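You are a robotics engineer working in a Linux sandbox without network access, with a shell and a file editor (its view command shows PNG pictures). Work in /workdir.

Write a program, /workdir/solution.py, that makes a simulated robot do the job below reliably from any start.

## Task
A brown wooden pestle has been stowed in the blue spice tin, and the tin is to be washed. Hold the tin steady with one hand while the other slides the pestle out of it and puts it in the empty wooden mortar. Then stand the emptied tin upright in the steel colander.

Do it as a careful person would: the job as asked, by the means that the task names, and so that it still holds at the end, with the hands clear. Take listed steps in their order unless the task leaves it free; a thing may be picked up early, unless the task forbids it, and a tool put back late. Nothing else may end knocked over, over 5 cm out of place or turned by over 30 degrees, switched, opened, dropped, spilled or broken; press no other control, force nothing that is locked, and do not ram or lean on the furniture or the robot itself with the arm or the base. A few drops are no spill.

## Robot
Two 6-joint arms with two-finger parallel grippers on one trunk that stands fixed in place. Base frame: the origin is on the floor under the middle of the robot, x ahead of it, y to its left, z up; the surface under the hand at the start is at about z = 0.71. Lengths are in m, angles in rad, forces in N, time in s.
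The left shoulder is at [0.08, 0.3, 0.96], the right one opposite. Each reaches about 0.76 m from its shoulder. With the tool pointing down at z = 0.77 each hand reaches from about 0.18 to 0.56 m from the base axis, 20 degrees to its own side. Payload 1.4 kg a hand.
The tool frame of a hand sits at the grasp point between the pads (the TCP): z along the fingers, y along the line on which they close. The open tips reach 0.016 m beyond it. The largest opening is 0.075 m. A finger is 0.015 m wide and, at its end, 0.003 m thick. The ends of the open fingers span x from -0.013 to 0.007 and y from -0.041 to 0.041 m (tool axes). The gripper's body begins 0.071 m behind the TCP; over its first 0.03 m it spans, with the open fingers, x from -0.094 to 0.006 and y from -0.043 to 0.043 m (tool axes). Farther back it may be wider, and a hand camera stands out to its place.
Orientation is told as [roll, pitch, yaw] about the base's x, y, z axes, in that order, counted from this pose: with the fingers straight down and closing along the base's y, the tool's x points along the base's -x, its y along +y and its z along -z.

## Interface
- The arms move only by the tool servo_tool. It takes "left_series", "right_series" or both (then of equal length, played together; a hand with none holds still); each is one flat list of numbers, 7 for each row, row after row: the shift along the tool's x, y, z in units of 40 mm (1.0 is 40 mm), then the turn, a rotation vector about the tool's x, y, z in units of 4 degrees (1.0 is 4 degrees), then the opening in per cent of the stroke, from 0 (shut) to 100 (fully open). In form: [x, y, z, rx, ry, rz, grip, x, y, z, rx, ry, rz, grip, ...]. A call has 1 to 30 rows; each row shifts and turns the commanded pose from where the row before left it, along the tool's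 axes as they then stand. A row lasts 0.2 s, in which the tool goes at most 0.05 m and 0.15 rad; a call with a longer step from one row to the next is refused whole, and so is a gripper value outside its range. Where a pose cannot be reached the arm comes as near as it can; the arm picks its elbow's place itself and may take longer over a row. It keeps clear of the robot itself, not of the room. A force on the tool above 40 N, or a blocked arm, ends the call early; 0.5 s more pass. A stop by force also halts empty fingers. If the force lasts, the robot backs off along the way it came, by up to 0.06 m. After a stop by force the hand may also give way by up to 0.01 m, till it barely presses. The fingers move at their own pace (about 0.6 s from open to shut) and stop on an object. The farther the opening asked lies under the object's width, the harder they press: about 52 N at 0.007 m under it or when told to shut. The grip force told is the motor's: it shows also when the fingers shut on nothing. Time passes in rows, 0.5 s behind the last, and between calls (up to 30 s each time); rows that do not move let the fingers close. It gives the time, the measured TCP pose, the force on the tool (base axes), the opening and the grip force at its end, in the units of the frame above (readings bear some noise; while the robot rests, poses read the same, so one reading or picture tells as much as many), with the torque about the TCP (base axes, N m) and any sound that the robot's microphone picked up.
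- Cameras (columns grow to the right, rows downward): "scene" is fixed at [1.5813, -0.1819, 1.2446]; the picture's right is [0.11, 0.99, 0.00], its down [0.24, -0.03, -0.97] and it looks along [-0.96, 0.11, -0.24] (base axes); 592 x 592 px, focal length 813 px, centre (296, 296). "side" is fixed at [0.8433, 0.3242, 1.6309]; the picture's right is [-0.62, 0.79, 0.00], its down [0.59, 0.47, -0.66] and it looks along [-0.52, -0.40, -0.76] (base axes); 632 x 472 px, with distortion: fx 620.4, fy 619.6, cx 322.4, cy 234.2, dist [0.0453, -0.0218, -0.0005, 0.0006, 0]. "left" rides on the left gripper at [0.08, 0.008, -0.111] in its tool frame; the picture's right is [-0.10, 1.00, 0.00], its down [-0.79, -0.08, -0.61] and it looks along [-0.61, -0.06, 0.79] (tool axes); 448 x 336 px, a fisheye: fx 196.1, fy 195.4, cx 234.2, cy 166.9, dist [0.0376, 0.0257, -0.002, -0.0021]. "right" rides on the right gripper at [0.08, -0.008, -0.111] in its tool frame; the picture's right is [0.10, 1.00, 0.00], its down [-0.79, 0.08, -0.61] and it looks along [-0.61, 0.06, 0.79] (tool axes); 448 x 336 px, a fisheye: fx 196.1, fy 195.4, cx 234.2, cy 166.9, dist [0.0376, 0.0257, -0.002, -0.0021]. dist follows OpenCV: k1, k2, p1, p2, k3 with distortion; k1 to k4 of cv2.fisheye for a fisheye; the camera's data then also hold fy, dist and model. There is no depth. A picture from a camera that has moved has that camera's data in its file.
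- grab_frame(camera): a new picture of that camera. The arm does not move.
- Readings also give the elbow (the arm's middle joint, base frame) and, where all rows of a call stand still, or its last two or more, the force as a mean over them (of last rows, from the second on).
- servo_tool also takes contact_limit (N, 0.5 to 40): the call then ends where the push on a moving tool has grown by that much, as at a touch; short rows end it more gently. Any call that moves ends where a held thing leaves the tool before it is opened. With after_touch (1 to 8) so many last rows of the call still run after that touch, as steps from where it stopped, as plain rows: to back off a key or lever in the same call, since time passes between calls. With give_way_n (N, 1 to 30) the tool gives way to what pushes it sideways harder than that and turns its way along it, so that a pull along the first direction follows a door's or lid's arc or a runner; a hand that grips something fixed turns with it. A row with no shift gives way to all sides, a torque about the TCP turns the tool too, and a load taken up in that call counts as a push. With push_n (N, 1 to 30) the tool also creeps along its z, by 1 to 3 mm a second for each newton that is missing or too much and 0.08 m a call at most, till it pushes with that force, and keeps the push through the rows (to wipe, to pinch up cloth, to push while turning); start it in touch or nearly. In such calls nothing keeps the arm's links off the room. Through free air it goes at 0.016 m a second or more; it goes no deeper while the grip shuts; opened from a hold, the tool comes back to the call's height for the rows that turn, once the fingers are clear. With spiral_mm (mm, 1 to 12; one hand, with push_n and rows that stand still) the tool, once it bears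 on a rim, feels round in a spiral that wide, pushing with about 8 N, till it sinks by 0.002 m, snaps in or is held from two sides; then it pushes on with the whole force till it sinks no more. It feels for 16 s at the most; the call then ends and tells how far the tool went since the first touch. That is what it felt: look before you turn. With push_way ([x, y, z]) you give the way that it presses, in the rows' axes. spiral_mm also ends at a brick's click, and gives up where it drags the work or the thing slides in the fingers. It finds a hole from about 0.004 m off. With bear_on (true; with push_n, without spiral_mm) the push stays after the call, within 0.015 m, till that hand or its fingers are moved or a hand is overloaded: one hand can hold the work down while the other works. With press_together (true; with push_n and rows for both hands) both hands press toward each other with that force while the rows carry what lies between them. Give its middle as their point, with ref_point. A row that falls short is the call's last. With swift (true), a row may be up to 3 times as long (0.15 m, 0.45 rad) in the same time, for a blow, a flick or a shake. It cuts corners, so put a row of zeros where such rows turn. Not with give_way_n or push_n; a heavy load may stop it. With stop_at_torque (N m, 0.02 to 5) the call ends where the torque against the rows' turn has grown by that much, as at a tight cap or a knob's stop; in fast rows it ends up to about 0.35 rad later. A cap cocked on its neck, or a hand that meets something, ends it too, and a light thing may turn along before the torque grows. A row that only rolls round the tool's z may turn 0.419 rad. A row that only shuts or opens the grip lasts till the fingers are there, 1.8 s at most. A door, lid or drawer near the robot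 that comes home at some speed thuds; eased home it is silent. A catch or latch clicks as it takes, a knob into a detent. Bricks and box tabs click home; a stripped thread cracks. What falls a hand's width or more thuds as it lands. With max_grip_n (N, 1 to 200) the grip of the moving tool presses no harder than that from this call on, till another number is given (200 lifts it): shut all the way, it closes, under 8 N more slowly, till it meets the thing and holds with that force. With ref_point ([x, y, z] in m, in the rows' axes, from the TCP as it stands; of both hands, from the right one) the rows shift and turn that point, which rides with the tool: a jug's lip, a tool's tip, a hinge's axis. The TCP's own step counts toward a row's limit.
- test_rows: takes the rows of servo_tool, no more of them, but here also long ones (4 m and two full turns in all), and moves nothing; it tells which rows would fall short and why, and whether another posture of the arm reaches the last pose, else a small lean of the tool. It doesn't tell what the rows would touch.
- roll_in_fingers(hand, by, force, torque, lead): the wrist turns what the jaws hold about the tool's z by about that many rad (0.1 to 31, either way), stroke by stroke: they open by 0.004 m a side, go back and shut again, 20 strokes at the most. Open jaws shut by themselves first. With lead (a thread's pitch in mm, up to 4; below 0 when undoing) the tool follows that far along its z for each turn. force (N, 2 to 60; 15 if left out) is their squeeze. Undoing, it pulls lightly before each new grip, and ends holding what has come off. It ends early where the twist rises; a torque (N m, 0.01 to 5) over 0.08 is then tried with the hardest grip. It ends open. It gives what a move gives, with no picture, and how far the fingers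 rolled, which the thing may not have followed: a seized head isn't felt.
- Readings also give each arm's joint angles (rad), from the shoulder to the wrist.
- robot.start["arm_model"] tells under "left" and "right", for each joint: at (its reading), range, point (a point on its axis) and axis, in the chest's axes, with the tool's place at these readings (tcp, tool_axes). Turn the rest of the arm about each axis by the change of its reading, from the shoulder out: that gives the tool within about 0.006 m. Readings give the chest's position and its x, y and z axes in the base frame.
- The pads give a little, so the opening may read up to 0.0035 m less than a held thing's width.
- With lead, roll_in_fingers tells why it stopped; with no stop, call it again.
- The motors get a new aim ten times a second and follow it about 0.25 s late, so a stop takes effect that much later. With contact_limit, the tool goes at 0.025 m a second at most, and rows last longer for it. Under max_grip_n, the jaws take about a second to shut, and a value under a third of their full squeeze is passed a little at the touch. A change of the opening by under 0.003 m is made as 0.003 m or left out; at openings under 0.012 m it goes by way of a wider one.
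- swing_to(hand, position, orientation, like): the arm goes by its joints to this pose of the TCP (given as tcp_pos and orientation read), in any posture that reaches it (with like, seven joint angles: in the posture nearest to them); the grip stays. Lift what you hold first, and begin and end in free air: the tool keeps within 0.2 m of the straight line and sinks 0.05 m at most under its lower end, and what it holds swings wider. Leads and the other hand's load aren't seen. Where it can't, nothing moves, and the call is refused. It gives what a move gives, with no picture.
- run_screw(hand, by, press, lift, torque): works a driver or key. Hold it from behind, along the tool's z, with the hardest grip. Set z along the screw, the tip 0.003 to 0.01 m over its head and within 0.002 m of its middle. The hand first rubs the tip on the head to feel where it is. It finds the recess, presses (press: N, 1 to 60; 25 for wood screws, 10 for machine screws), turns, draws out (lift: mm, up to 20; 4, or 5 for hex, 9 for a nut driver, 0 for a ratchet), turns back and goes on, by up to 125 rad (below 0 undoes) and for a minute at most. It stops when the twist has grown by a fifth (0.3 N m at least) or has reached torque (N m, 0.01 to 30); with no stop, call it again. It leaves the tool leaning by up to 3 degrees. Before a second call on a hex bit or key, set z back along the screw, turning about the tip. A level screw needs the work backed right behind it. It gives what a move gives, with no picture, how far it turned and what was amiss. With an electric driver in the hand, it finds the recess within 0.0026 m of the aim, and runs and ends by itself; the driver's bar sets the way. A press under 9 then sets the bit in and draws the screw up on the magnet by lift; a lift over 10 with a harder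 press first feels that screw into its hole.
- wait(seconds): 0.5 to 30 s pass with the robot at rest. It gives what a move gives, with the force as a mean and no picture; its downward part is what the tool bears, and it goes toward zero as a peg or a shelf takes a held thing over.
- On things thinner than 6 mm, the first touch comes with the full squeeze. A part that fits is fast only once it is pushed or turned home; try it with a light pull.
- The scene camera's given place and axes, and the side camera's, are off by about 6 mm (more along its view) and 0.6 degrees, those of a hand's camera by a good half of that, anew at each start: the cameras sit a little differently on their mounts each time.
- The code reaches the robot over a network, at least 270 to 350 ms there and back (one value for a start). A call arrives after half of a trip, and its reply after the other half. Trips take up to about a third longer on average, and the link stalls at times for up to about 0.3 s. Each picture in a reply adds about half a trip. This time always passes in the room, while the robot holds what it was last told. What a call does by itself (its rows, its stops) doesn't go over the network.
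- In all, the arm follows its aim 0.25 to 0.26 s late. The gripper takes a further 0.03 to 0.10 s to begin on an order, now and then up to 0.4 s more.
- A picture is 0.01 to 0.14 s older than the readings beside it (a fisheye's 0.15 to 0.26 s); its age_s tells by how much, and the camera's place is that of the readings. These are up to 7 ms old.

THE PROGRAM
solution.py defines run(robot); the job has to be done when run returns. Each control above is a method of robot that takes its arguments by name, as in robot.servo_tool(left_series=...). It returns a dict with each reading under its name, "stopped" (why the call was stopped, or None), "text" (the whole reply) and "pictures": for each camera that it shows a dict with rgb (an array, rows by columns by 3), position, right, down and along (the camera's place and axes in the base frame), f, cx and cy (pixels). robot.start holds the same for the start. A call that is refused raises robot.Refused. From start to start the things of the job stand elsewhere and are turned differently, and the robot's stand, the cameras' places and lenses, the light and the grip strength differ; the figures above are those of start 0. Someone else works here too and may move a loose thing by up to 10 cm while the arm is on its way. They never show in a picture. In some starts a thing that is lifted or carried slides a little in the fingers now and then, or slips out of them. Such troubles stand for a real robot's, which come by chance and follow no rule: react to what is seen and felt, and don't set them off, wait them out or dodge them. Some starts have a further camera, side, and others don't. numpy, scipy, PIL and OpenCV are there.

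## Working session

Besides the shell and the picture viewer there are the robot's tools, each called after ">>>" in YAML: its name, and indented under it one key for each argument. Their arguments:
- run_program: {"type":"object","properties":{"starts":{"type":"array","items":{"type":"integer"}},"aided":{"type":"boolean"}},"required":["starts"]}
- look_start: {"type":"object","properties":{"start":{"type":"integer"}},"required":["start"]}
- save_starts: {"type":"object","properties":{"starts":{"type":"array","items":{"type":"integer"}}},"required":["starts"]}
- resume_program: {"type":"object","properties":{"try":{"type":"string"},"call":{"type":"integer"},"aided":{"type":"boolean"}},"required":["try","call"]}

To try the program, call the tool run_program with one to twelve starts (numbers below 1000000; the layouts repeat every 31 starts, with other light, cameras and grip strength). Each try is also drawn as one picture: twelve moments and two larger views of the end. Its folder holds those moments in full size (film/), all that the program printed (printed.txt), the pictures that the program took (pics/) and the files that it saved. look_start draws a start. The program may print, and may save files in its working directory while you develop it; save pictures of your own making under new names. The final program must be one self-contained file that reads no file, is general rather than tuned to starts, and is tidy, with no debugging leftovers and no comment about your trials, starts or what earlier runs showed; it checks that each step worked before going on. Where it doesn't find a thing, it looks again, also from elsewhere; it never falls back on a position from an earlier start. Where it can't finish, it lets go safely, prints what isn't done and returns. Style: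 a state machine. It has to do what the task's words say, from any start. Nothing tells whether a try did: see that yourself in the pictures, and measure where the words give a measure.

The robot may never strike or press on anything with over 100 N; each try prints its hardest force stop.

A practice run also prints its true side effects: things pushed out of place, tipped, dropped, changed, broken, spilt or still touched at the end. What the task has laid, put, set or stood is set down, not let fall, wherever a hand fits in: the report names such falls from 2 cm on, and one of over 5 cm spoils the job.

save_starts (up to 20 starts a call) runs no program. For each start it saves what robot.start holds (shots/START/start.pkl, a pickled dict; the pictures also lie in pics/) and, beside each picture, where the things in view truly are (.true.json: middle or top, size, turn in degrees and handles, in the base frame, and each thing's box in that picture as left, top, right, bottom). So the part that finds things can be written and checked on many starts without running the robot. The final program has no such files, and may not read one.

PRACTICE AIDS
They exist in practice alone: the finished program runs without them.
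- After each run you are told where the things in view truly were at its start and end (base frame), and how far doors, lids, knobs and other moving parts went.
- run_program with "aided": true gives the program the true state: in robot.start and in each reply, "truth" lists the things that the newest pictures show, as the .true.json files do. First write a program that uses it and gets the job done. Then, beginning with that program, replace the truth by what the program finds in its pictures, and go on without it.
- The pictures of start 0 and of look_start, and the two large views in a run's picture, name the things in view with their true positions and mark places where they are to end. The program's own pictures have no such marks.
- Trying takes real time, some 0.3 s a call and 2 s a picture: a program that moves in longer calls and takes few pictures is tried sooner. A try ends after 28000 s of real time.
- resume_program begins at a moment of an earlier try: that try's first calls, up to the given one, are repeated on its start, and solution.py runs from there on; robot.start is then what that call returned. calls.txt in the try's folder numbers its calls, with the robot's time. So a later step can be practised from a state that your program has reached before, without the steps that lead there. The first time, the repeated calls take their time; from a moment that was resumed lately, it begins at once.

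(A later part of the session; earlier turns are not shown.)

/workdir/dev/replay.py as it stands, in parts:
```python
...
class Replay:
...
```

>>> run_program:
  starts: [0,1,2,6,10,15]
  aided: true

```text
start 0: the program ran to its end; ended at 160 s after 126 calls; force stops 0; side effects: none; picture: runs/009_start0/film.png
truly, at the start (base frame, m): anise tin middle [0.54, -0.045, 0.79], turned -90.0 degrees; wooden pestle middle [0.54, -0.045, 0.826], turned -90.0 degrees; wooden mortar middle [0.514, -0.242, 0.761], turned 46.0 degrees; colander middle [0.443, 0.179, 0.772], turned -178.0 degrees; tin lid middle [0.42, -0.445, 0.72], turned -90.0 degrees; jar lid middle [0.765, -0.287, 0.785], turned -20.0 degrees; bottle cap middle [0.774, -0.387, 0.902], turned -90.0 degrees; sugar jar middle [0.764, -0.287, 0.746], turned -20.0 degrees; jar lid middle [0.769, -0.198, 0.785], turned -80.0 degrees; fish sauce bottle middle [0.774, -0.387, 0.81], turned -90.0 degrees; salt jar middle [0.769, -0.197, 0.746], turned -80.0 degrees; wind guard middle [0.45, -0.715, 0.809], turned -90.0 degrees; clay pot middle [0.445, -0.735, 0.844], turned -115.0 degrees
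truly, at the end (base frame, m): anise tin middle [0.447, 0.177, 0.812], turned -101.0 degrees; wooden pestle middle [0.484, -0.259, 0.818], turned -95.0 degrees; wooden mortar middle [0.514, -0.242, 0.761], turned 46.0 degrees; colander middle [0.443, 0.179, 0.772], turned -178.0 degrees; tin lid middle [0.42, -0.445, 0.72], turned -90.0 degrees
0.9 -3.2] [0.  0.2 0.3] F [-2.2, 0.7, 1.5] w 0.0749 
  #90 look tin 0.60 e[2, 5, 0] t0/0 | pes 0.47 e[3, 7, -6] t46/49 | mor 0.57 e[3, 8, 1] | col 0.52 e[3, 4, -2] l[5, 11, -12][4.7, 1.0, -0.7]
  #91 l n3 at [ 0.522 -0.035  0.855] miss [1.1 1.6 0.5] [-0.1  0.5  0.1] F [-4.2, 4.1, 1.2] w 0.0749 
  #94 look tin 0.59 e[1, 5, 0] t0/0 | pes 0.46 e[3, 7, -6] t46/49 | mor 0.57 e[4, 8, 1] | col 0.49 e[3, 4, -2] l[5, 11, -12][4.4, 0.9, -1.1]
  #95 l n3 at [ 0.539 -0.042  0.837] miss [ 1.  -2.4 -0.1] [ 0.2 -0.1 -0. ] F [-7.0, 6.1, 0.0] w 0.0749 
  #98 look tin 0.57 e[2, 5, 0] t0/0 | pes 0.47 e[4, 8, -5] t47/49 | mor 0.52 e[3, 7, 0] | col 0.48 e[3, 4, -2] l[5, 12, -13][4.2, 0.5, -1.8]
  #102 look tin 0.60 e[2, 5, 0] t0/0 | pes 0.50 e[4, 8, -5] t48/49 | mor 0.54 e[4, 7, 0] | col 0.50 e[3, 4, -2] l[5, 12, -13][4.1, 0.5, -1.9]
 took 0.0707 20.0
STATE place_tin #102 cpu 20
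  #103 l n3 at [ 0.536 -0.037  0.844] miss [11.9  3.8  6.4] [-0.8  1.7  0.5] F [3.3, -3.6, -4.2] w 0.0707 
 place (-20, array([0., 0., 0.]))
  #104 l n23 at [0.439 0.185 0.99 ] miss [ 0.4 -1.  -4.7] [-0.  -0.7 -0.7] F [2.1, -0.9, 0.2] w 0.0707 
  #107 look tin 0.71 e[5, 5, -1] t2/2 ih[-4, 1, 122] | pes 0.52 e[5, 8, -6] t49/49 | mor 0.60 e[3, 7, 0] | col 0.48 e[4, 4, -2] l[4, 7, -18][2.8, 0.5, -1.9]
  #108 l n1 at [0.443 0.185 0.98 ] miss [1.3 1.  1.8] [ 0.2  0.2 -0.2] F [-3.4, 0.3, -0.1] w 0.0707 
  #111 look tin 0.73 e[4, 4, -1] t0/0 ih[-4, 1, 122] | pes 0.54 e[5, 8, -7] t49/49 | mor 0.59 e[3, 7, 0] | col 0.51 e[4, 4, -2] l[4, 7, -17][2.7, 0.5, -2.0]
  #112 l n7 at [0.444 0.184 0.918] miss [-1.5 -0.2  0.8] [-0.2  0.1  0.4] F [1.4, 1.0, -0.2] w 0.0707 
  #115 look tin 0.73 e[4, 5, 0] t0/1 ih[-4, 1, 123] | pes 0.52 e[4, 7, -5] t48/49 | mor 0.60 e[3, 7, 0] | col 0.50 e[4, 4, -2] l[5, 9, -16][2.7, 0.5, -1.6]
  #116 l n5 at [0.444 0.183 0.877] miss [-1.3 -1.2  1. ] [ 0.2  0.2 -0.4] F [0.8, 0.8, 2.0] w 0.0707 
  #119 look tin 0.61 e[3, 4, -7] t0/0 ih[-4, 1, 131] | pes 0.55 e[5, 7, -5] t49/49 | mor 0.53 e[3, 7, 0] | col 0.49 e[4, 4, -2] l[4, 9, -15][2.9, 0.2, -1.2]
  #120 l n6 at [0.444 0.185 0.855] miss [-2.1  0.7 -0.2] [-0.1 -0.7 -0. ] F [0.3, -1.0, 2.8] w 0.0707 
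  #122 l n7 at [0.406 0.198 0.902] miss [-6.8 -0.5 -1.6] [-0.1 -0.9  0.1] F [3.3, -1.4, -0.3] w 0.0749 
  #123 l n9 at [0.298 0.321 1.049] miss [2.4 0.4 0.4] [-0.1 -0.   0.2] F [-1.2, -2.3, -4.5] w 0.0749 
  #126 look tin 0.61 e[2, 5, -7] t1/0 | pes 0.54 e[5, 8, -6] t49/49 | mor 0.59 e[3, 7, 0] | col 0.60 e[3, 4, -2] l[6, 4, -16][0.4, 1.1, -2.6]

start 1: the program ran to its end; ended at 155 s after 134 calls; force stops 0; side effects: none; picture: runs/009_start1/film.png
truly, at the start (base frame, m): anise tin middle [0.674, 0.0, 0.79], turned -90.0 degrees; wooden pestle middle [0.674, 0.0, 0.826], turned -90.0 degrees; wooden mortar middle [0.611, -0.189, 0.761], turned 62.0 degrees; colander middle [0.511, 0.244, 0.772], turned -99.0 degrees; tin lid middle [0.554, -0.4, 0.72], turned -90.0 degrees; wind guard middle [0.5, -0.715, 0.809], turned -90.0 degrees; clay pot middle [0.495, -0.735, 0.844], turned -115.0 degrees
truly, at the end (base frame, m): anise tin middle [0.511, 0.243, 0.812], turned -97.0 degrees; wooden pestle middle [0.576, -0.193, 0.818], turned -163.0 degrees; wooden mortar middle [0.611, -0.189, 0.761], turned 62.0 degrees; colander middle [0.511, 0.244, 0.772], turned -99.0 degrees; tin lid middle [0.554, -0.4, 0.72], turned -90.0 degrees
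truly, parts that move: cartridge cover turns from 0 (shut) to 100 (open) degrees: -0 at the start, -0 to -0 on the way, -0 at the end
. ] F [4.2, -2.4, 0.8] w 0.0749 
  #98 look tin 0.70 e[2, -2, 0] t0/0 | pes 0.63 e[3, -1, -5] t46/49 | mor 0.42 e[4, -1, 1] | col 0.67 e[4, -4, -2] l[7, 5, -13][1.8, 4.6, 0.6]
  #99 l n3 at [0.649 0.007 0.858] miss [-0.7  0.5 -0.5] [ 0.  -0.6 -0.3] F [-11.3, 6.0, 0.1] w 0.0749 
  #102 look tin 0.70 e[2, -2, 0] t0/0 | pes 0.59 e[3, -1, -5] t47/49 | mor 0.38 e[4, -1, 1] | col 0.65 e[5, -4, -2] l[7, 5, -13][1.8, 4.5, 0.1]
  #103 l n3 at [0.668 0.003 0.84 ] miss [0.6 0.2 0.8] [ 0.2 -0.1  0.1] F [-12.1, 6.1, 0.1] w 0.0749 
  #106 look tin 0.73 e[2, -2, 0] t0/0 | pes 0.67 e[0, -1, -6] t47/49 | mor 0.40 e[4, -1, 1] | col 0.65 e[5, -4, -2] l[6, 4, -14][2.0, 5.7, 1.1]
  #110 look tin 0.73 e[2, -3, 0] t0/0 | pes 0.67 e[-1, -1, -6] t47/49 | mor 0.42 e[4, -1, 1] | col 0.64 e[5, -4, -2] l[6, 5, -14][2.1, 5.9, 1.2]
 took 0.0715 18.0
STATE place_tin #110 cpu 18
  #111 l n3 at [0.665 0.005 0.851] miss [7.8 2.2 2.1] [-0.3  1.6  0.3] F [3.3, -2.3, -2.8] w 0.0715 
 place (-10, array([0., 0., 0.]))
  #112 l n23 at [0.508 0.238 0.984] miss [ 6.  -2.5 -0.7] [-0.1  0.1 -0.4] F [7.2, -1.8, 1.1] w 0.0715 
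  #115 look tin 0.68 e[1, 1, -4] t3/2 ih[-2, 0, 128] | pes 0.64 e[1, -1, -6] t46/49 | mor 0.57 e[4, 0, 1] | col 0.53 e[5, -4, -2] l[4, 2, -18][-1.0, 5.3, 2.3]
  #116 l n2 at [0.514 0.24  0.985] miss [2.4 0.2 2.4] [-0.3 -0.1 -0.2] F [-4.9, 0.1, -3.1] w 0.0715 
  #119 look tin 0.70 e[0, 1, -4] t1/1 ih[-2, 0, 128] | pes 0.63 e[1, -1, -6] t46/49 | mor 0.59 e[4, -1, 1] | col 0.52 e[5, -4, -2] l[3, 2, -17][-1.1, 5.0, 2.3]
  #120 l n7 at [0.514 0.239 0.924] miss [-1.4 -1.3  0.3] [ 0.3 -0.   0. ] F [0.7, 0.2, 1.2] w 0.0715 
  #123 look tin 0.64 e[3, -2, -10] t1/2 ih[-4, 0, 129] | pes 0.63 e[0, 0, -6] t46/49 | mor 0.59 e[4, 0, 1] | col 0.61 e[4, -3, -2] l[4, 0, -22][-1.2, 4.0, 2.0]
  #124 l n4 at [0.512 0.24  0.882] miss [-0.1 -1.5  0.7] [0.5 0.1 0.1] F [3.2, -0.6, 0.7] w 0.0715 
  #127 look tin 0.59 e[4, -2, -10] t0/1 ih[-4, 1, 129] | pes 0.63 e[-1, 0, -6] t46/49 | mor 0.57 e[4, 0, 1] | col 0.57 e[5, -3, -2] l[4, -1, -22][-1.0, 3.8, 1.9]
  #128 l n8 at [0.512 0.241 0.852] miss [-0.2 -0.6  0.4] [ 0.1  0.1 -0. ] F [-0.6, 0.1, 1.9] w 0.0715 
  #130 l n6 at [0.471 0.247 0.898] miss [-6.3 -2.3 -1.4] [-0.2 -1.3  0.2] F [2.9, -0.6, -0.6] w 0.0749 
  #131 l n11 at [0.299 0.32  1.05 ] miss [ 0.8 -0.3 -0.4] [-0.3  0.1 -0.1] F [-0.5, -2.0, -4.1] w 0.0749 
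  #134 look tin 0.59 e[5, -4, -8] t0/0 | pes 0.70 e[0, 0, -7] t46/49 | mor 0.61 e[4, 0, 1] | col 0.73 e[4, -3, -2] l[9, -3, -18][-1.4, 4.3, 2.1]

start 2: the program ran to its end; ended at 34 s after 26 calls; force stops 0; side effects: caddy is still touched; picture: runs/009_start2/film.png
truly, at the start (base frame, m): anise tin middle [0.59, -0.062, 0.79], turned -90.0 degrees; wooden pestle middle [0.59, -0.062, 0.826], turned -90.0 degrees; wooden mortar middle [0.63, -0.314, 0.761], turned -4.0 degrees; colander middle [0.486, 0.251, 0.772], turned -161.0 degrees
truly, at the end (base frame, m): anise tin middle [0.613, -0.107, 0.795], turned -99.0 degrees; wooden pestle middle [0.622, -0.132, 0.821], turned -100.0 degrees; wooden mortar middle [0.63, -0.314, 0.761], turned -4.0 degrees; colander middle [0.486, 0.251, 0.772], turned -161.0 degrees; jar lid middle [0.819, -0.215, 0.785], turned -80.0 degrees; salt jar middle [0.819, -0.214, 0.746], turned -80.0 degrees; jar lid middle [0.815, -0.305, 0.785], turned -20.0 degrees; sugar jar middle [0.814, -0.304, 0.746], turned -20.0 degrees; bottle cap middle [0.824, -0.404, 0.902], turned -90.0 degrees; fish sauce bottle middle [0.824, -0.404, 0.81], turned -90.0 degrees; tin lid middle [0.47, -0.462, 0.72], turned -90.0 degrees
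#10 look tin 0.74 e[-5, 5, -1] t0/3 | pes 0.30 e[4, 17, -5] t6/7 | mor 0.64 e[-5, 11, 1] | col 0.72 e[-3, 2, -2] l[9, 19, -13][-0.1, 3.0, -0.9]
  #11 l n10 at [ 0.558 -0.023  0.944] miss [-79.4  46.2  24.8] [2.  3.7 7.8] F [0.9, -0.7, 2.6] w 0.075 
  #14 look tin 0.73 e[-5, 5, -1] t0/3 | pes 0.27 e[4, 18, -5] t6/7 | mor 0.64 e[-5, 11, 1] | col 0.71 e[-3, 2, -2] l[9, 19, -13][-0.3, 3.0, -1.0]
  #15 l n15 at [ 0.559 -0.023  0.944] miss [-138.    46.7   11. ] [2.2 3.8 7.7] F [0.2, -0.1, 2.5] w 0.075 
  #18 look tin 0.73 e[-5, 5, -1] t0/3 | pes 0.27 e[4, 19, -6] t6/7 | mor 0.64 e[-5, 11, 1] | col 0.71 e[-3, 2, -2] l[9, 20, -13][-0.3, 3.0, -1.0]
  #19 l n15 at [ 0.559 -0.022  0.944] miss [-137.8   46.8  -12.9] [2.1 3.8 7.7] F [-0.1, 0.3, 1.5] w 0.075 
  #22 look tin 0.73 e[-5, 5, -1] t0/3 | pes 0.27 e[3, 19, -6] t6/7 | mor 0.65 e[-5, 11, 1] | col 0.71 e[-3, 2, -2] l[9, 20, -13][-0.3, 3.1, -1.0]
  #23 l n16 at [ 0.594 -0.093  0.862] miss [-58.5 -32.2 -16.6] [  3.3  -2.7 -13.7] F [-4.9, 4.6, 7.9] w 0.075 
  #26 look tin 0.17 e[-13, 9, -5] t0/34 | pes 0.03 e[-14, 36, 0] t7/38 | mor 0.51 e[-5, 10, 1] | col 0.64 e[-3, 2, -2] l[1, 17, -12][-0.5, 3.1, -0.4]
Traceback (most recent call last):
  File "solution.py", line 1185, in run
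    try: Job(robot).work()
         ~~~~~~~~~~~~~~~^^
  File "solution.py", line 1120, in work
    state = state()
  File "solution.py", line 1180, in g
    print('STATE',n,'#%d'%(len(LOG)-1),'cpu %.0f'%time.process_time()); return f(self)
                                                                               ~^^^^^^
  File "solution.py", line 1044, in hold_tin
    self.take(self.plan.hold(), 0.13)
    ~~~~~~~~~^^^^^^^^^^^^^^^^^^^^^^^^
  File "solution.py", line 1171, in take
    print(' take',g.thing.name,g.hand.name,'h',round(g.height,3),'az',g.azimuth,'pitch',g.pitch,'room',mm(g.room)); _take(self,g,*a,**k); print(' took',g.hand.width,LOG[-4][2].get(g.hand.name+'_grasp_force'))
                                                                                                                    ~~~~~^^^^^^^^^^^^^^^
  File "solution.py", line 1007, in take
    self.move(hand, grip.pose())
    ~~~~~~~~~^^^^^^^^^^^^^^^^^^^
  File "solution.py", line 989, in move
    self.run_along(hand, hand.line(goals, pace))
                         ~~~~~~~~~^^^^^^^^^^^^^
  File "solution.py", line 642, in line
    raise Trouble(f"the {self.name} hand cannot reach {np.round(goal.p, 2)}")
<run_path>.Trouble: the left hand cannot reach [ 0.6 -0.1  0.8]

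start 6: the program ran to its end; ended at 37 s after 27 calls; force stops 0; side effects: caddy tipped; picture: runs/009_start6/film.png
truly, at the start (base frame, m): anise tin middle [0.54, -0.093, 0.79], turned -90.0 degrees; wooden pestle middle [0.54, -0.093, 0.826], turned -90.0 degrees; wooden mortar middle [0.506, -0.252, 0.761], turned 2.0 degrees; colander middle [0.452, 0.215, 0.772], turned -68.0 degrees
truly, at the end (base frame, m): anise tin middle [0.587, -0.127, 0.782], turned -168.0 degrees; wooden pestle middle [0.589, -0.161, 0.795], turned -171.0 degrees; wooden mortar middle [0.506, -0.252, 0.761], turned 2.0 degrees; colander middle [0.452, 0.215, 0.772], turned -68.0 degrees; jar lid middle [0.769, -0.246, 0.785], turned -80.0 degrees; salt jar middle [0.769, -0.245, 0.746], turned -80.0 degrees; jar lid middle [0.765, -0.335, 0.785], turned -20.0 degrees; sugar jar middle [0.764, -0.335, 0.746], turned -20.0 degrees; bottle cap middle [0.774, -0.435, 0.902], turned -90.0 degrees; tin lid middle [0.42, -0.493, 0.72], turned -90.0 degrees
-5, 0] | col 0.63 e[-4, -9, -2] l[3, -8, -1][-0.3, 2.2, 0.5]
  #15 l n15 at [ 0.5   -0.069  0.948] miss [-135.6   30.7  -15.1] [0.1 6.6 3.1] F [-1.6, 1.7, 1.6] w 0.0751 
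  #18 look tin 0.55 e[-6, -7, 0] t0/0 | pes 0.55 e[-8, -4, -3] t2/0 | mor 0.70 e[-6, -5, 0] | col 0.63 e[-4, -9, -2] l[3, -8, -1][-0.3, 2.3, 0.5]
  #19 l n15 at [ 0.499 -0.069  0.948] miss [-135.6   30.9  -39.4] [0.2 6.8 3.1] F [-1.7, 1.8, 2.0] w 0.0751 
  #22 look tin 0.55 e[-6, -7, 0] t0/0 | pes 0.54 e[-8, -3, -3] t2/0 | mor 0.70 e[-6, -5, 0] | col 0.62 e[-4, -9, -2] l[3, -8, 0][-0.3, 2.3, 0.6]
  #23 l n16 at [ 0.543 -0.125  0.868] miss [-68.3 -25.1  -3.4] [  2.3  -8.3 -12.4] F [-3.4, 2.5, 8.9] w 0.0751 
  #26 look tin 0.03 e[-17, 15, -6] t0/18 | pes 0.00 e[-31, 35, -6] t2/22 | mor 0.73 e[-6, -5, 1] | col 0.60 e[-4, -9, -2] l[-6, -6, -5][1.3, 2.4, 0.7]
  #27 l n7 at [ 0.538 -0.132  0.869] miss [-67.5 -30.6 -10.3] [  6.   -8.6 -12.5] F [-2.9, 1.5, 1.3] w 0.0751 stopped in row 7 (left hand): the arm was blocked (hand on something outside); the commanded pose is now the measured one
Traceback (most recent call last):
  File "solution.py", line 1185, in run
    try: Job(robot).work()
         ~~~~~~~~~~~~~~~^^
  File "solution.py", line 1120, in work
    state = state()
  File "solution.py", line 1180, in g
    print('STATE',n,'#%d'%(len(LOG)-1),'cpu %.0f'%time.process_time()); return f(self)
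                                                                               ~^^^^^^
  File "solution.py", line 1044, in hold_tin
    self.take(self.plan.hold(), 0.13)
    ~~~~~~~~~^^^^^^^^^^^^^^^^^^^^^^^^
  File "solution.py", line 1171, in take
    print(' take',g.thing.name,g.hand.name,'h',round(g.height,3),'az',g.azimuth,'pitch',g.pitch,'room',mm(g.room)); _take(self,g,*a,**k); print(' took',g.hand.width,LOG[-4][2].get(g.hand.name+'_grasp_force'))
                                                                                                                    ~~~~~^^^^^^^^^^^^^^^
  File "solution.py", line 1007, in take
    self.move(hand, grip.pose())
    ~~~~~~~~~^^^^^^^^^^^^^^^^^^^
  File "solution.py", line 989, in move
    self.run_along(hand, hand.line(goals, pace))
    ~~~~~~~~~~~~~~^^^^^^^^^^^^^^^^^^^^^^^^^^^^^^
  File "solution.py", line 983, in run_along
    raise Trouble(f"the {hand.name} hand was stopped: {stopped}")
<run_path>.Trouble: the left hand was stopped: stopped in row 7 (left hand): the arm was blocked (hand on something outside); the commanded pose is now the measured one

start 10: the program ran to its end; ended at 148 s after 126 calls; force stops 0; side effects: none; picture: runs/009_start10/film.png
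truly, at the start (base frame, m): anise tin middle [0.554, 0.0, 0.79], turned -90.0 degrees; wooden pestle middle [0.554, 0.0, 0.826], turned -90.0 degrees; wooden mortar middle [0.517, -0.148, 0.761], turned 11.0 degrees; colander middle [0.514, 0.23, 0.772], turned -90.0 degrees; tin lid middle [0.434, -0.4, 0.72], turned -90.0 degrees; bottle cap middle [0.788, -0.342, 0.902], turned -90.0 degrees; jar lid middle [0.779, -0.242, 0.785], turned -20.0 degrees; fish sauce bottle middle [0.788, -0.342, 0.81], turned -90.0 degrees; sugar jar middle [0.778, -0.242, 0.746], turned -20.0 degrees; jar lid middle [0.783, -0.153, 0.785], turned -80.0 degrees; wind guard middle [0.5, -0.715, 0.809], turned -90.0 degrees; salt jar middle [0.783, -0.152, 0.746], turned -80.0 degrees; clay pot middle [0.495, -0.735, 0.844], turned -115.0 degrees
truly, at the end (base frame, m): anise tin middle [0.521, 0.229, 0.812], turned -84.0 degrees; wooden pestle middle [0.489, -0.168, 0.817], turned -60.0 degrees; wooden mortar middle [0.517, -0.148, 0.761], turned 11.0 degrees; colander middle [0.514, 0.23, 0.772], turned -90.0 degrees; tin lid middle [0.434, -0.4, 0.72], turned -90.0 degrees
 0.3] F [-0.2, -0.5, 2.3] w 0.0751 
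  #90 look tin 0.54 e[1, -2, 0] t0/0 | pes 0.46 e[6, 2, -4] t46/50 | mor 0.60 e[2, 2, 1] | col 0.64 e[1, -4, -2] l[3, 0, -10][2.2, 1.4, 1.3]
  #91 l n3 at [0.53  0.007 0.853] miss [ 3.9 -1.8 -0.1] [-0.1  0.7  0.3] F [-3.3, 3.0, 2.8] w 0.0751 
  #94 look tin 0.56 e[1, -2, 0] t0/0 | pes 0.53 e[6, 3, -5] t48/50 | mor 0.55 e[3, 2, 0] | col 0.63 e[1, -4, -2] l[3, 1, -10][2.1, 1.4, 1.3]
  #95 l n3 at [0.551 0.001 0.839] miss [-1.6 -0.1 -0.4] [ 0.  -0.3 -0.2] F [-1.6, 0.2, 0.3] w 0.0751 
  #98 look tin 0.56 e[1, -2, 0] t0/0 | pes 0.51 e[6, 3, -5] t49/50 | mor 0.52 e[3, 2, 0] | col 0.61 e[1, -4, -2] l[2, 0, -11][2.0, 1.3, 1.3]
  #102 look tin 0.56 e[1, -2, 0] t0/0 | pes 0.54 e[7, 3, -5] t49/50 | mor 0.52 e[3, 2, 0] | col 0.62 e[1, -4, -2] l[2, 1, -10][1.9, 1.2, 1.3]
 took 0.0688 16.0
STATE place_tin #102 cpu 20
  #103 l n3 at [0.545 0.003 0.846] miss [13.2  0.8  4.1] [-0.1  1.6  0.2] F [2.1, -2.9, -4.3] w 0.0688 
 place (-10, array([0., 0., 0.]))
  #104 l n22 at [0.513 0.227 0.99 ] miss [-0.4 -0.4 -1.1] [ 0.3 -0.5 -0.7] F [2.6, -0.7, 2.1] w 0.0688 
  #107 look tin 0.77 e[1, -3, -1] t2/2 ih[-2, 1, 126] | pes 0.45 e[6, 3, -5] t50/50 | mor 0.63 e[3, 2, 0] | col 0.58 e[1, -5, -2] l[2, -3, -14][0.8, 1.9, 0.3]
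  #108 l n2 at [0.511 0.225 0.984] miss [ 2.6 -0.5 -0.4] [-0.1  0.5  0.2] F [-2.9, 1.3, -2.7] w 0.0688 
  #111 look tin 0.77 e[1, -3, -1] t0/1 ih[-2, 1, 126] | pes 0.45 e[5, 4, -6] t50/50 | mor 0.64 e[3, 2, 0] | col 0.58 e[1, -5, -2] l[2, -1, -14][0.7, 1.7, 0.6]
  #112 l n7 at [0.516 0.224 0.925] miss [-5.2 -0.7 -1.4] [ 0.4 -0.3  0.1] F [-0.3, -0.5, 0.9] w 0.0688 
  #115 look tin 0.72 e[1, -4, 0] t0/1 ih[-2, 1, 125] | pes 0.58 e[5, 4, -5] t50/50 | mor 0.66 e[3, 2, 0] | col 0.60 e[1, -5, -2] l[2, -1, -13][0.6, 1.4, 0.4]
  #116 l n5 at [0.513 0.226 0.879] miss [-0.2 -0.3 -0.6] [-0.2  0.  -0.1] F [0.3, -0.2, 1.5] w 0.0688 
  #119 look tin 0.67 e[2, -4, 1] t0/0 ih[-2, 1, 124] | pes 0.57 e[5, 4, -4] t49/50 | mor 0.64 e[3, 2, 0] | col 0.61 e[1, -4, -2] l[2, -2, -13][0.6, 1.3, 0.4]
  #120 l n9 at [0.52  0.227 0.857] miss [-11.6   2.5  -2.1] [-0.5 -1.8 -0. ] F [-1.5, -0.2, 2.9] w 0.0684 
  #122 l n7 at [0.476 0.233 0.897] miss [ 0.9 -1.   0.9] [ 0.5  0.1 -0.1] F [5.9, -1.5, -1.1] w 0.0744 
  #123 l n11 at [0.298 0.32  1.049] miss [ 1.8 -0.7  0.3] [-0.3  0.1 -0. ] F [-0.1, -1.5, -1.3] w 0.0744 
  #126 look tin 0.64 e[1, -4, -7] t1/0 | pes 0.67 e[4, 4, -4] t49/50 | mor 0.63 e[3, 2, 0] | col 0.60 e[1, -4, -2] l[6, -6, -11][0.2, 2.2, -0.0]

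start 15: the program ran to its end; ended at 169 s after 128 calls; force stops 0; side effects: none; picture: runs/009_start15/film.png
truly, at the start (base frame, m): anise tin middle [0.453, 0.05, 0.79], turned -90.0 degrees; wooden pestle middle [0.453, 0.05, 0.826], turned -90.0 degrees; wooden mortar middle [0.528, -0.134, 0.761], turned -178.0 degrees; colander middle [0.395, 0.267, 0.772], turned 90.0 degrees; tin lid middle [0.333, -0.35, 0.72], turned -90.0 degrees; bottle cap middle [0.687, -0.292, 0.902], turned -90.0 degrees; fish sauce bottle middle [0.687, -0.292, 0.81], turned -90.0 degrees; jar lid middle [0.678, -0.192, 0.785], turned -20.0 degrees; sugar jar middle [0.677, -0.192, 0.746], turned -20.0 degrees; jar lid middle [0.682, -0.103, 0.785], turned -80.0 degrees; salt jar middle [0.682, -0.102, 0.746], turned -80.0 degrees; wind guard middle [0.45, -0.665, 0.809], turned -90.0 degrees; clay pot middle [0.445, -0.685, 0.844], turned -115.0 degrees; gas stove middle [0.449, -0.713, 0.76], turned -90.0 degrees
truly, at the end (base frame, m): anise tin middle [0.39, 0.269, 0.812], turned -31.0 degrees; wooden pestle middle [0.505, -0.16, 0.818], turned -120.0 degrees; wooden mortar middle [0.528, -0.134, 0.761], turned -177.0 degrees; colander middle [0.395, 0.267, 0.772], turned 90.0 degrees; tin lid middle [0.333, -0.35, 0.72], turned -90.0 degrees; bottle cap middle [0.687, -0.292, 0.902], turned -90.0 degrees; clay pot middle [0.445, -0.685, 0.844], turned -115.0 degrees
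.9, 2.8] w 0.0745 
  #92 look tin 0.42 e[2, -1, 0] t0/0 | pes 0.50 e[1, -3, -5] t46/49 | mor 0.38 e[-1, 0, 1] | col 0.39 e[-1, -2, -2] l[-1, 3, -3][0.9, 4.2, 2.7]
  #93 l n3 at [0.447 0.068 0.854] miss [ 1.5 -1.5  1. ] [ 0.4  0.3 -0.1] F [-3.1, 2.4, 0.5] w 0.0745 
  #96 look tin 0.39 e[2, -2, 0] t0/0 | pes 0.45 e[2, -2, -5] t47/49 | mor 0.47 e[-1, 0, 1] | col 0.39 e[-1, -2, -2] l[-1, 4, -3][1.0, 4.3, 3.1]
  #97 l n3 at [0.454 0.052 0.837] miss [ 1.3 -0.1 -0.5] [ 0.   0.  -0.1] F [-3.7, 3.0, 1.3] w 0.0745 
  #100 look tin 0.38 e[1, -1, 0] t0/0 | pes 0.36 e[2, -2, -4] t47/49 | mor 0.46 e[-1, 0, 1] | col 0.37 e[0, -3, -2] l[-1, 5, -3][1.0, 4.2, 3.1]
  #104 look tin 0.34 e[2, -1, 0] t0/1 | pes 0.39 e[3, -2, -4] t47/49 | mor 0.47 e[-1, 0, 1] | col 0.36 e[0, -3, -2] l[-1, 5, -3][1.0, 4.0, 3.1]
 took 0.067 16.1
STATE place_tin #104 cpu 21
  #105 l n3 at [0.452 0.054 0.854] miss [ 4.8 -2.6 -0. ] [ 0.5  0.7 -0.6] F [0.1, -0.2, -2.2] w 0.067 
 place (-10, array([0., 0., 0.]))
  #106 l n23 at [0.389 0.267 0.988] miss [ 0.8  1.2 -2.3] [ 0.1 -0.3 -0.2] F [5.2, -1.0, 1.8] w 0.067 
  #109 look tin 0.81 e[1, -1, -5] t5/4 ih[-2, 4, 127] | pes 0.65 e[3, -1, -4] t47/49 | mor 0.66 e[0, 1, 1] | col 0.30 e[-1, -1, -2] l[-1, -1, -9][-2.9, 3.4, 3.2]
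  #110 l n3 at [0.39  0.266 0.981] miss [ 4.1 -0.8  4.1] [ 0.3  0.3 -0.2] F [-0.8, -0.2, -4.3] w 0.0668 
  #113 look tin 0.76 e[2, -2, -6] t0/1 ih[-2, 5, 127] | pes 0.65 e[3, -1, -4] t47/49 | mor 0.66 e[0, 1, 1] | col 0.34 e[-1, -2, -2] l[-1, 1, -10][-2.7, 3.0, 3.6]
  #114 l n6 at [0.39  0.267 0.925] miss [-2.2  2.  -1.7] [-0.2 -0.2 -0.2] F [0.2, -0.1, 1.3] w 0.0668 
  #117 look tin 0.71 e[2, -2, -8] t1/1 ih[-1, 2, 126] | pes 0.65 e[2, -2, -4] t47/49 | mor 0.62 e[-1, 1, 1] | col 0.41 e[-1, -3, -2] l[2, 0, -12][-2.9, 2.5, 2.7]
  #118 l n5 at [0.394 0.265 0.877] miss [-0.1  0.3  2.8] [ 0.1  0.  -0.1] F [0.8, 1.2, 1.4] w 0.0668 
  #121 look tin 0.74 e[3, -3, -6] t0/2 ih[-1, 2, 126] | pes 0.61 e[4, -2, -3] t47/49 | mor 0.60 e[-1, 1, 1] | col 0.35 e[-1, -2, -2] l[3, 0, -10][-2.9, 3.2, 3.0]
  #122 l n8 at [0.393 0.264 0.852] miss [-3.6 -0.7 -1.5] [-0.1 -0.3  0.1] F [-0.3, 0.1, 2.3] w 0.0668 
  #124 l n7 at [0.356 0.271 0.9  ] miss [-5.1  1.8 -0.9] [-0.2 -1.6 -0.4] F [2.9, -1.4, -0.2] w 0.0747 
  #125 l n7 at [0.299 0.32  1.047] miss [ 1.9 -0.2  2.7] [ 0.2  1.3 -0. ] F [-2.3, -0.9, -4.6] w 0.0747 
  #128 look tin 0.61 e[3, -3, -6] t2/0 | pes 0.61 e[3, -1, -4] t47/49 | mor 0.67 e[0, 1, 1] | col 0.52 e[-1, -2, -2] l[3, 1, -11][-2.3, 2.4, 3.5]
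```

```bash
cd /workdir; head -7 runs/009_start2/printed.txt | cut -c1-230;  head -7 runs/009_start6/printed.txt | cut -c1-230; cd dev; python3 - <<'E'
from replay import *
R=Replay('009_start2')
for i in(7,11): print({k:v for k,v in R.L[i][2].items() if k not in('truth','text') and not k.startswith('right')}); 
print(R.L[11][2]['text'][:300])
E
ls ../runs/009_start2/film ../runs/009_start2/pics | head -30
```

```text
STATE survey #0 cpu 1
  #4 look tin 0.66 e[-5, 4, 0] t0/0 | pes 0.57 e[-4, 1, -4] t4/0 | mor 0.67 e[-6, 11, 0] | col 0.76 e[-3, 1, -2] l[3, 2, -6][-1.6, 3.4, 2.0] r[9, 7, 4][-1.3, -2.9, 6.0]
STATE hold_tin #4 cpu 3
 take tin left h 0.09 az 25 pitch 14 room 18.4
  #7 l n18 at [ 0.553 -0.039  0.952] miss [-16.1  30.6  27.6] [-0.4  4.9  6. ] F [3.7, -5.8, 2.3] w 0.075 
  #10 look tin 0.74 e[-5, 5, -1] t0/3 | pes 0.30 e[4, 17, -5] t6/7 | mor 0.64 e[-5, 11, 1] | col 0.72 e[-3, 2, -2] l[9, 19, -13][-0.1, 3.0, -0.9]
  #11 l n10 at [ 0.558 -0.023  0.944] miss [-79.4  46.2  24.8] [2.  3.7 7.8] F [0.9, -0.7, 2.6] w 0.075 
STATE survey #0 cpu 1
  #4 look tin 0.64 e[-6, -7, 0] t0/0 | pes 0.61 e[-8, -6, -3] t2/0 | mor 0.74 e[-6, -5, 0] | col 0.76 e[-4, -9, -2] l[1, -6, -7][1.6, 0.6, 1.1] r[3, -1, 1][0.2, -0.4, 1.2]
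STATE hold_tin #4 cpu 3
 take tin left h 0.09 az 0 pitch 14 room 18.4
  #7 l n18 at [ 0.498 -0.067  0.942] miss [-3.1 33.3 15.8] [-0.9  5.1  4.8] F [-2.5, 3.1, 2.5] w 0.0751 
  #10 look tin 0.54 e[-6, -7, 0] t0/0 | pes 0.53 e[-8, -5, -4] t1/0 | mor 0.70 e[-6, -5, 0] | col 0.64 e[-4, -9, -2] l[4, -9, -1][-0.3, 2.0, 0.5]
  #11 l n9 at [ 0.5   -0.07   0.948] miss [-77.3  30.2  -0.1] [0.2 6.4 3.1] F [-1.0, 1.9, 2.0] w 0.0751 
{'stopped': None, 'clock': 18.2, 'left_tcp_pos': [0.5501, -0.0414, 0.9582], 'left_orientation': [0.382, -1.287, 0.017], 'left_wrist_force': [3.7, -5.8, 2.3], 'left_torque': [0.07, 0.06, 0.05], 'left_grip_width': 0.075, 'left_grasp_force': 0.1, 'left_joint angles': [0.852, 0.939, 0.0, 0.96, 0.403, 2.742, 0.583], 'left_elbow': [0.2138, 0.125, 1.116], 'left hand out of reach, approached as far as the arm can': 'row 17 (row 17: the arm would meet the other arm; short by 0.015 m and 0.052 rad)', "left joints allow a turn about the tool's z of": [0.0, -1.396], 'chest position': [-0.0001, -0.0001, 0.9601], 'chest axes': [[1.0, 0.0, 0.0], [0.0, 1.0, 0.0], [0.0, 0.0, 1.0]], 'pictures': {}}
{'stopped': None, 'clock': 21.0, 'left_tcp_pos': [0.5497, -0.042, 0.9575], 'left_orientation': [0.377, -1.288, 0.023], 'left_wrist_force': [0.9, -0.7, 2.6], 'left_torque': [0.01, 0.07, 0.0], 'left_grip_width': 0.075, 'left_grasp_force': 0.1, 'left_joint angles': [0.852, 0.941, 0.0, 0.962, 0.398, 2.742, 0.583], 'left_elbow': [0.2139, 0.124, 1.1162], 'left hand out of reach, approached as far as the arm can': 'row 1 (row 1: the arm would meet the other arm; short by 0.009 m and 0.017 rad)', "left joints allow a turn about the tool's z of": [0.0, 0.0], 'chest position': [-0.0001, -0.0001, 0.9601], 'chest axes': [[1.0, 0.0, 0.0], [0.0, 1.0, 0.0], [0.0, 0.0, 1.0]], 'pictures': {}}
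clock: 21.0
left_tcp_pos: [0.5497, -0.042, 0.9575]
left_orientation: [0.377, -1.288, 0.023]
left_wrist_force: [0.9, -0.7, 2.6]
left_torque: [0.01, 0.07, 0.0]
left_grip_width: 0.075
left_grasp_force: 0.1
left_joint angles: [0.852, 0.941, 0.0, 0.962, 0.398, 2.742, 0.583]
left_elbow: [0.2139, 0.124, 1.
../runs/009_start2/film:
00_0s.png
01_0s.png
02_12s.png
03_18s.png
04_19s.png
05_21s.png
06_21s.png
07_24s.png
08_27s.png
09_33s.png
10_33s.png
11_34s.png

../runs/009_start2/pics:
000_left.json
000_left.png
000_right.json
000_right.png
000_scene.json
000_scene.png
000_side.json
000_side.png
001_scene.json
001_scene.png
002_side.json
002_side.png
003_left.json
003_left.png
004_right.json
```

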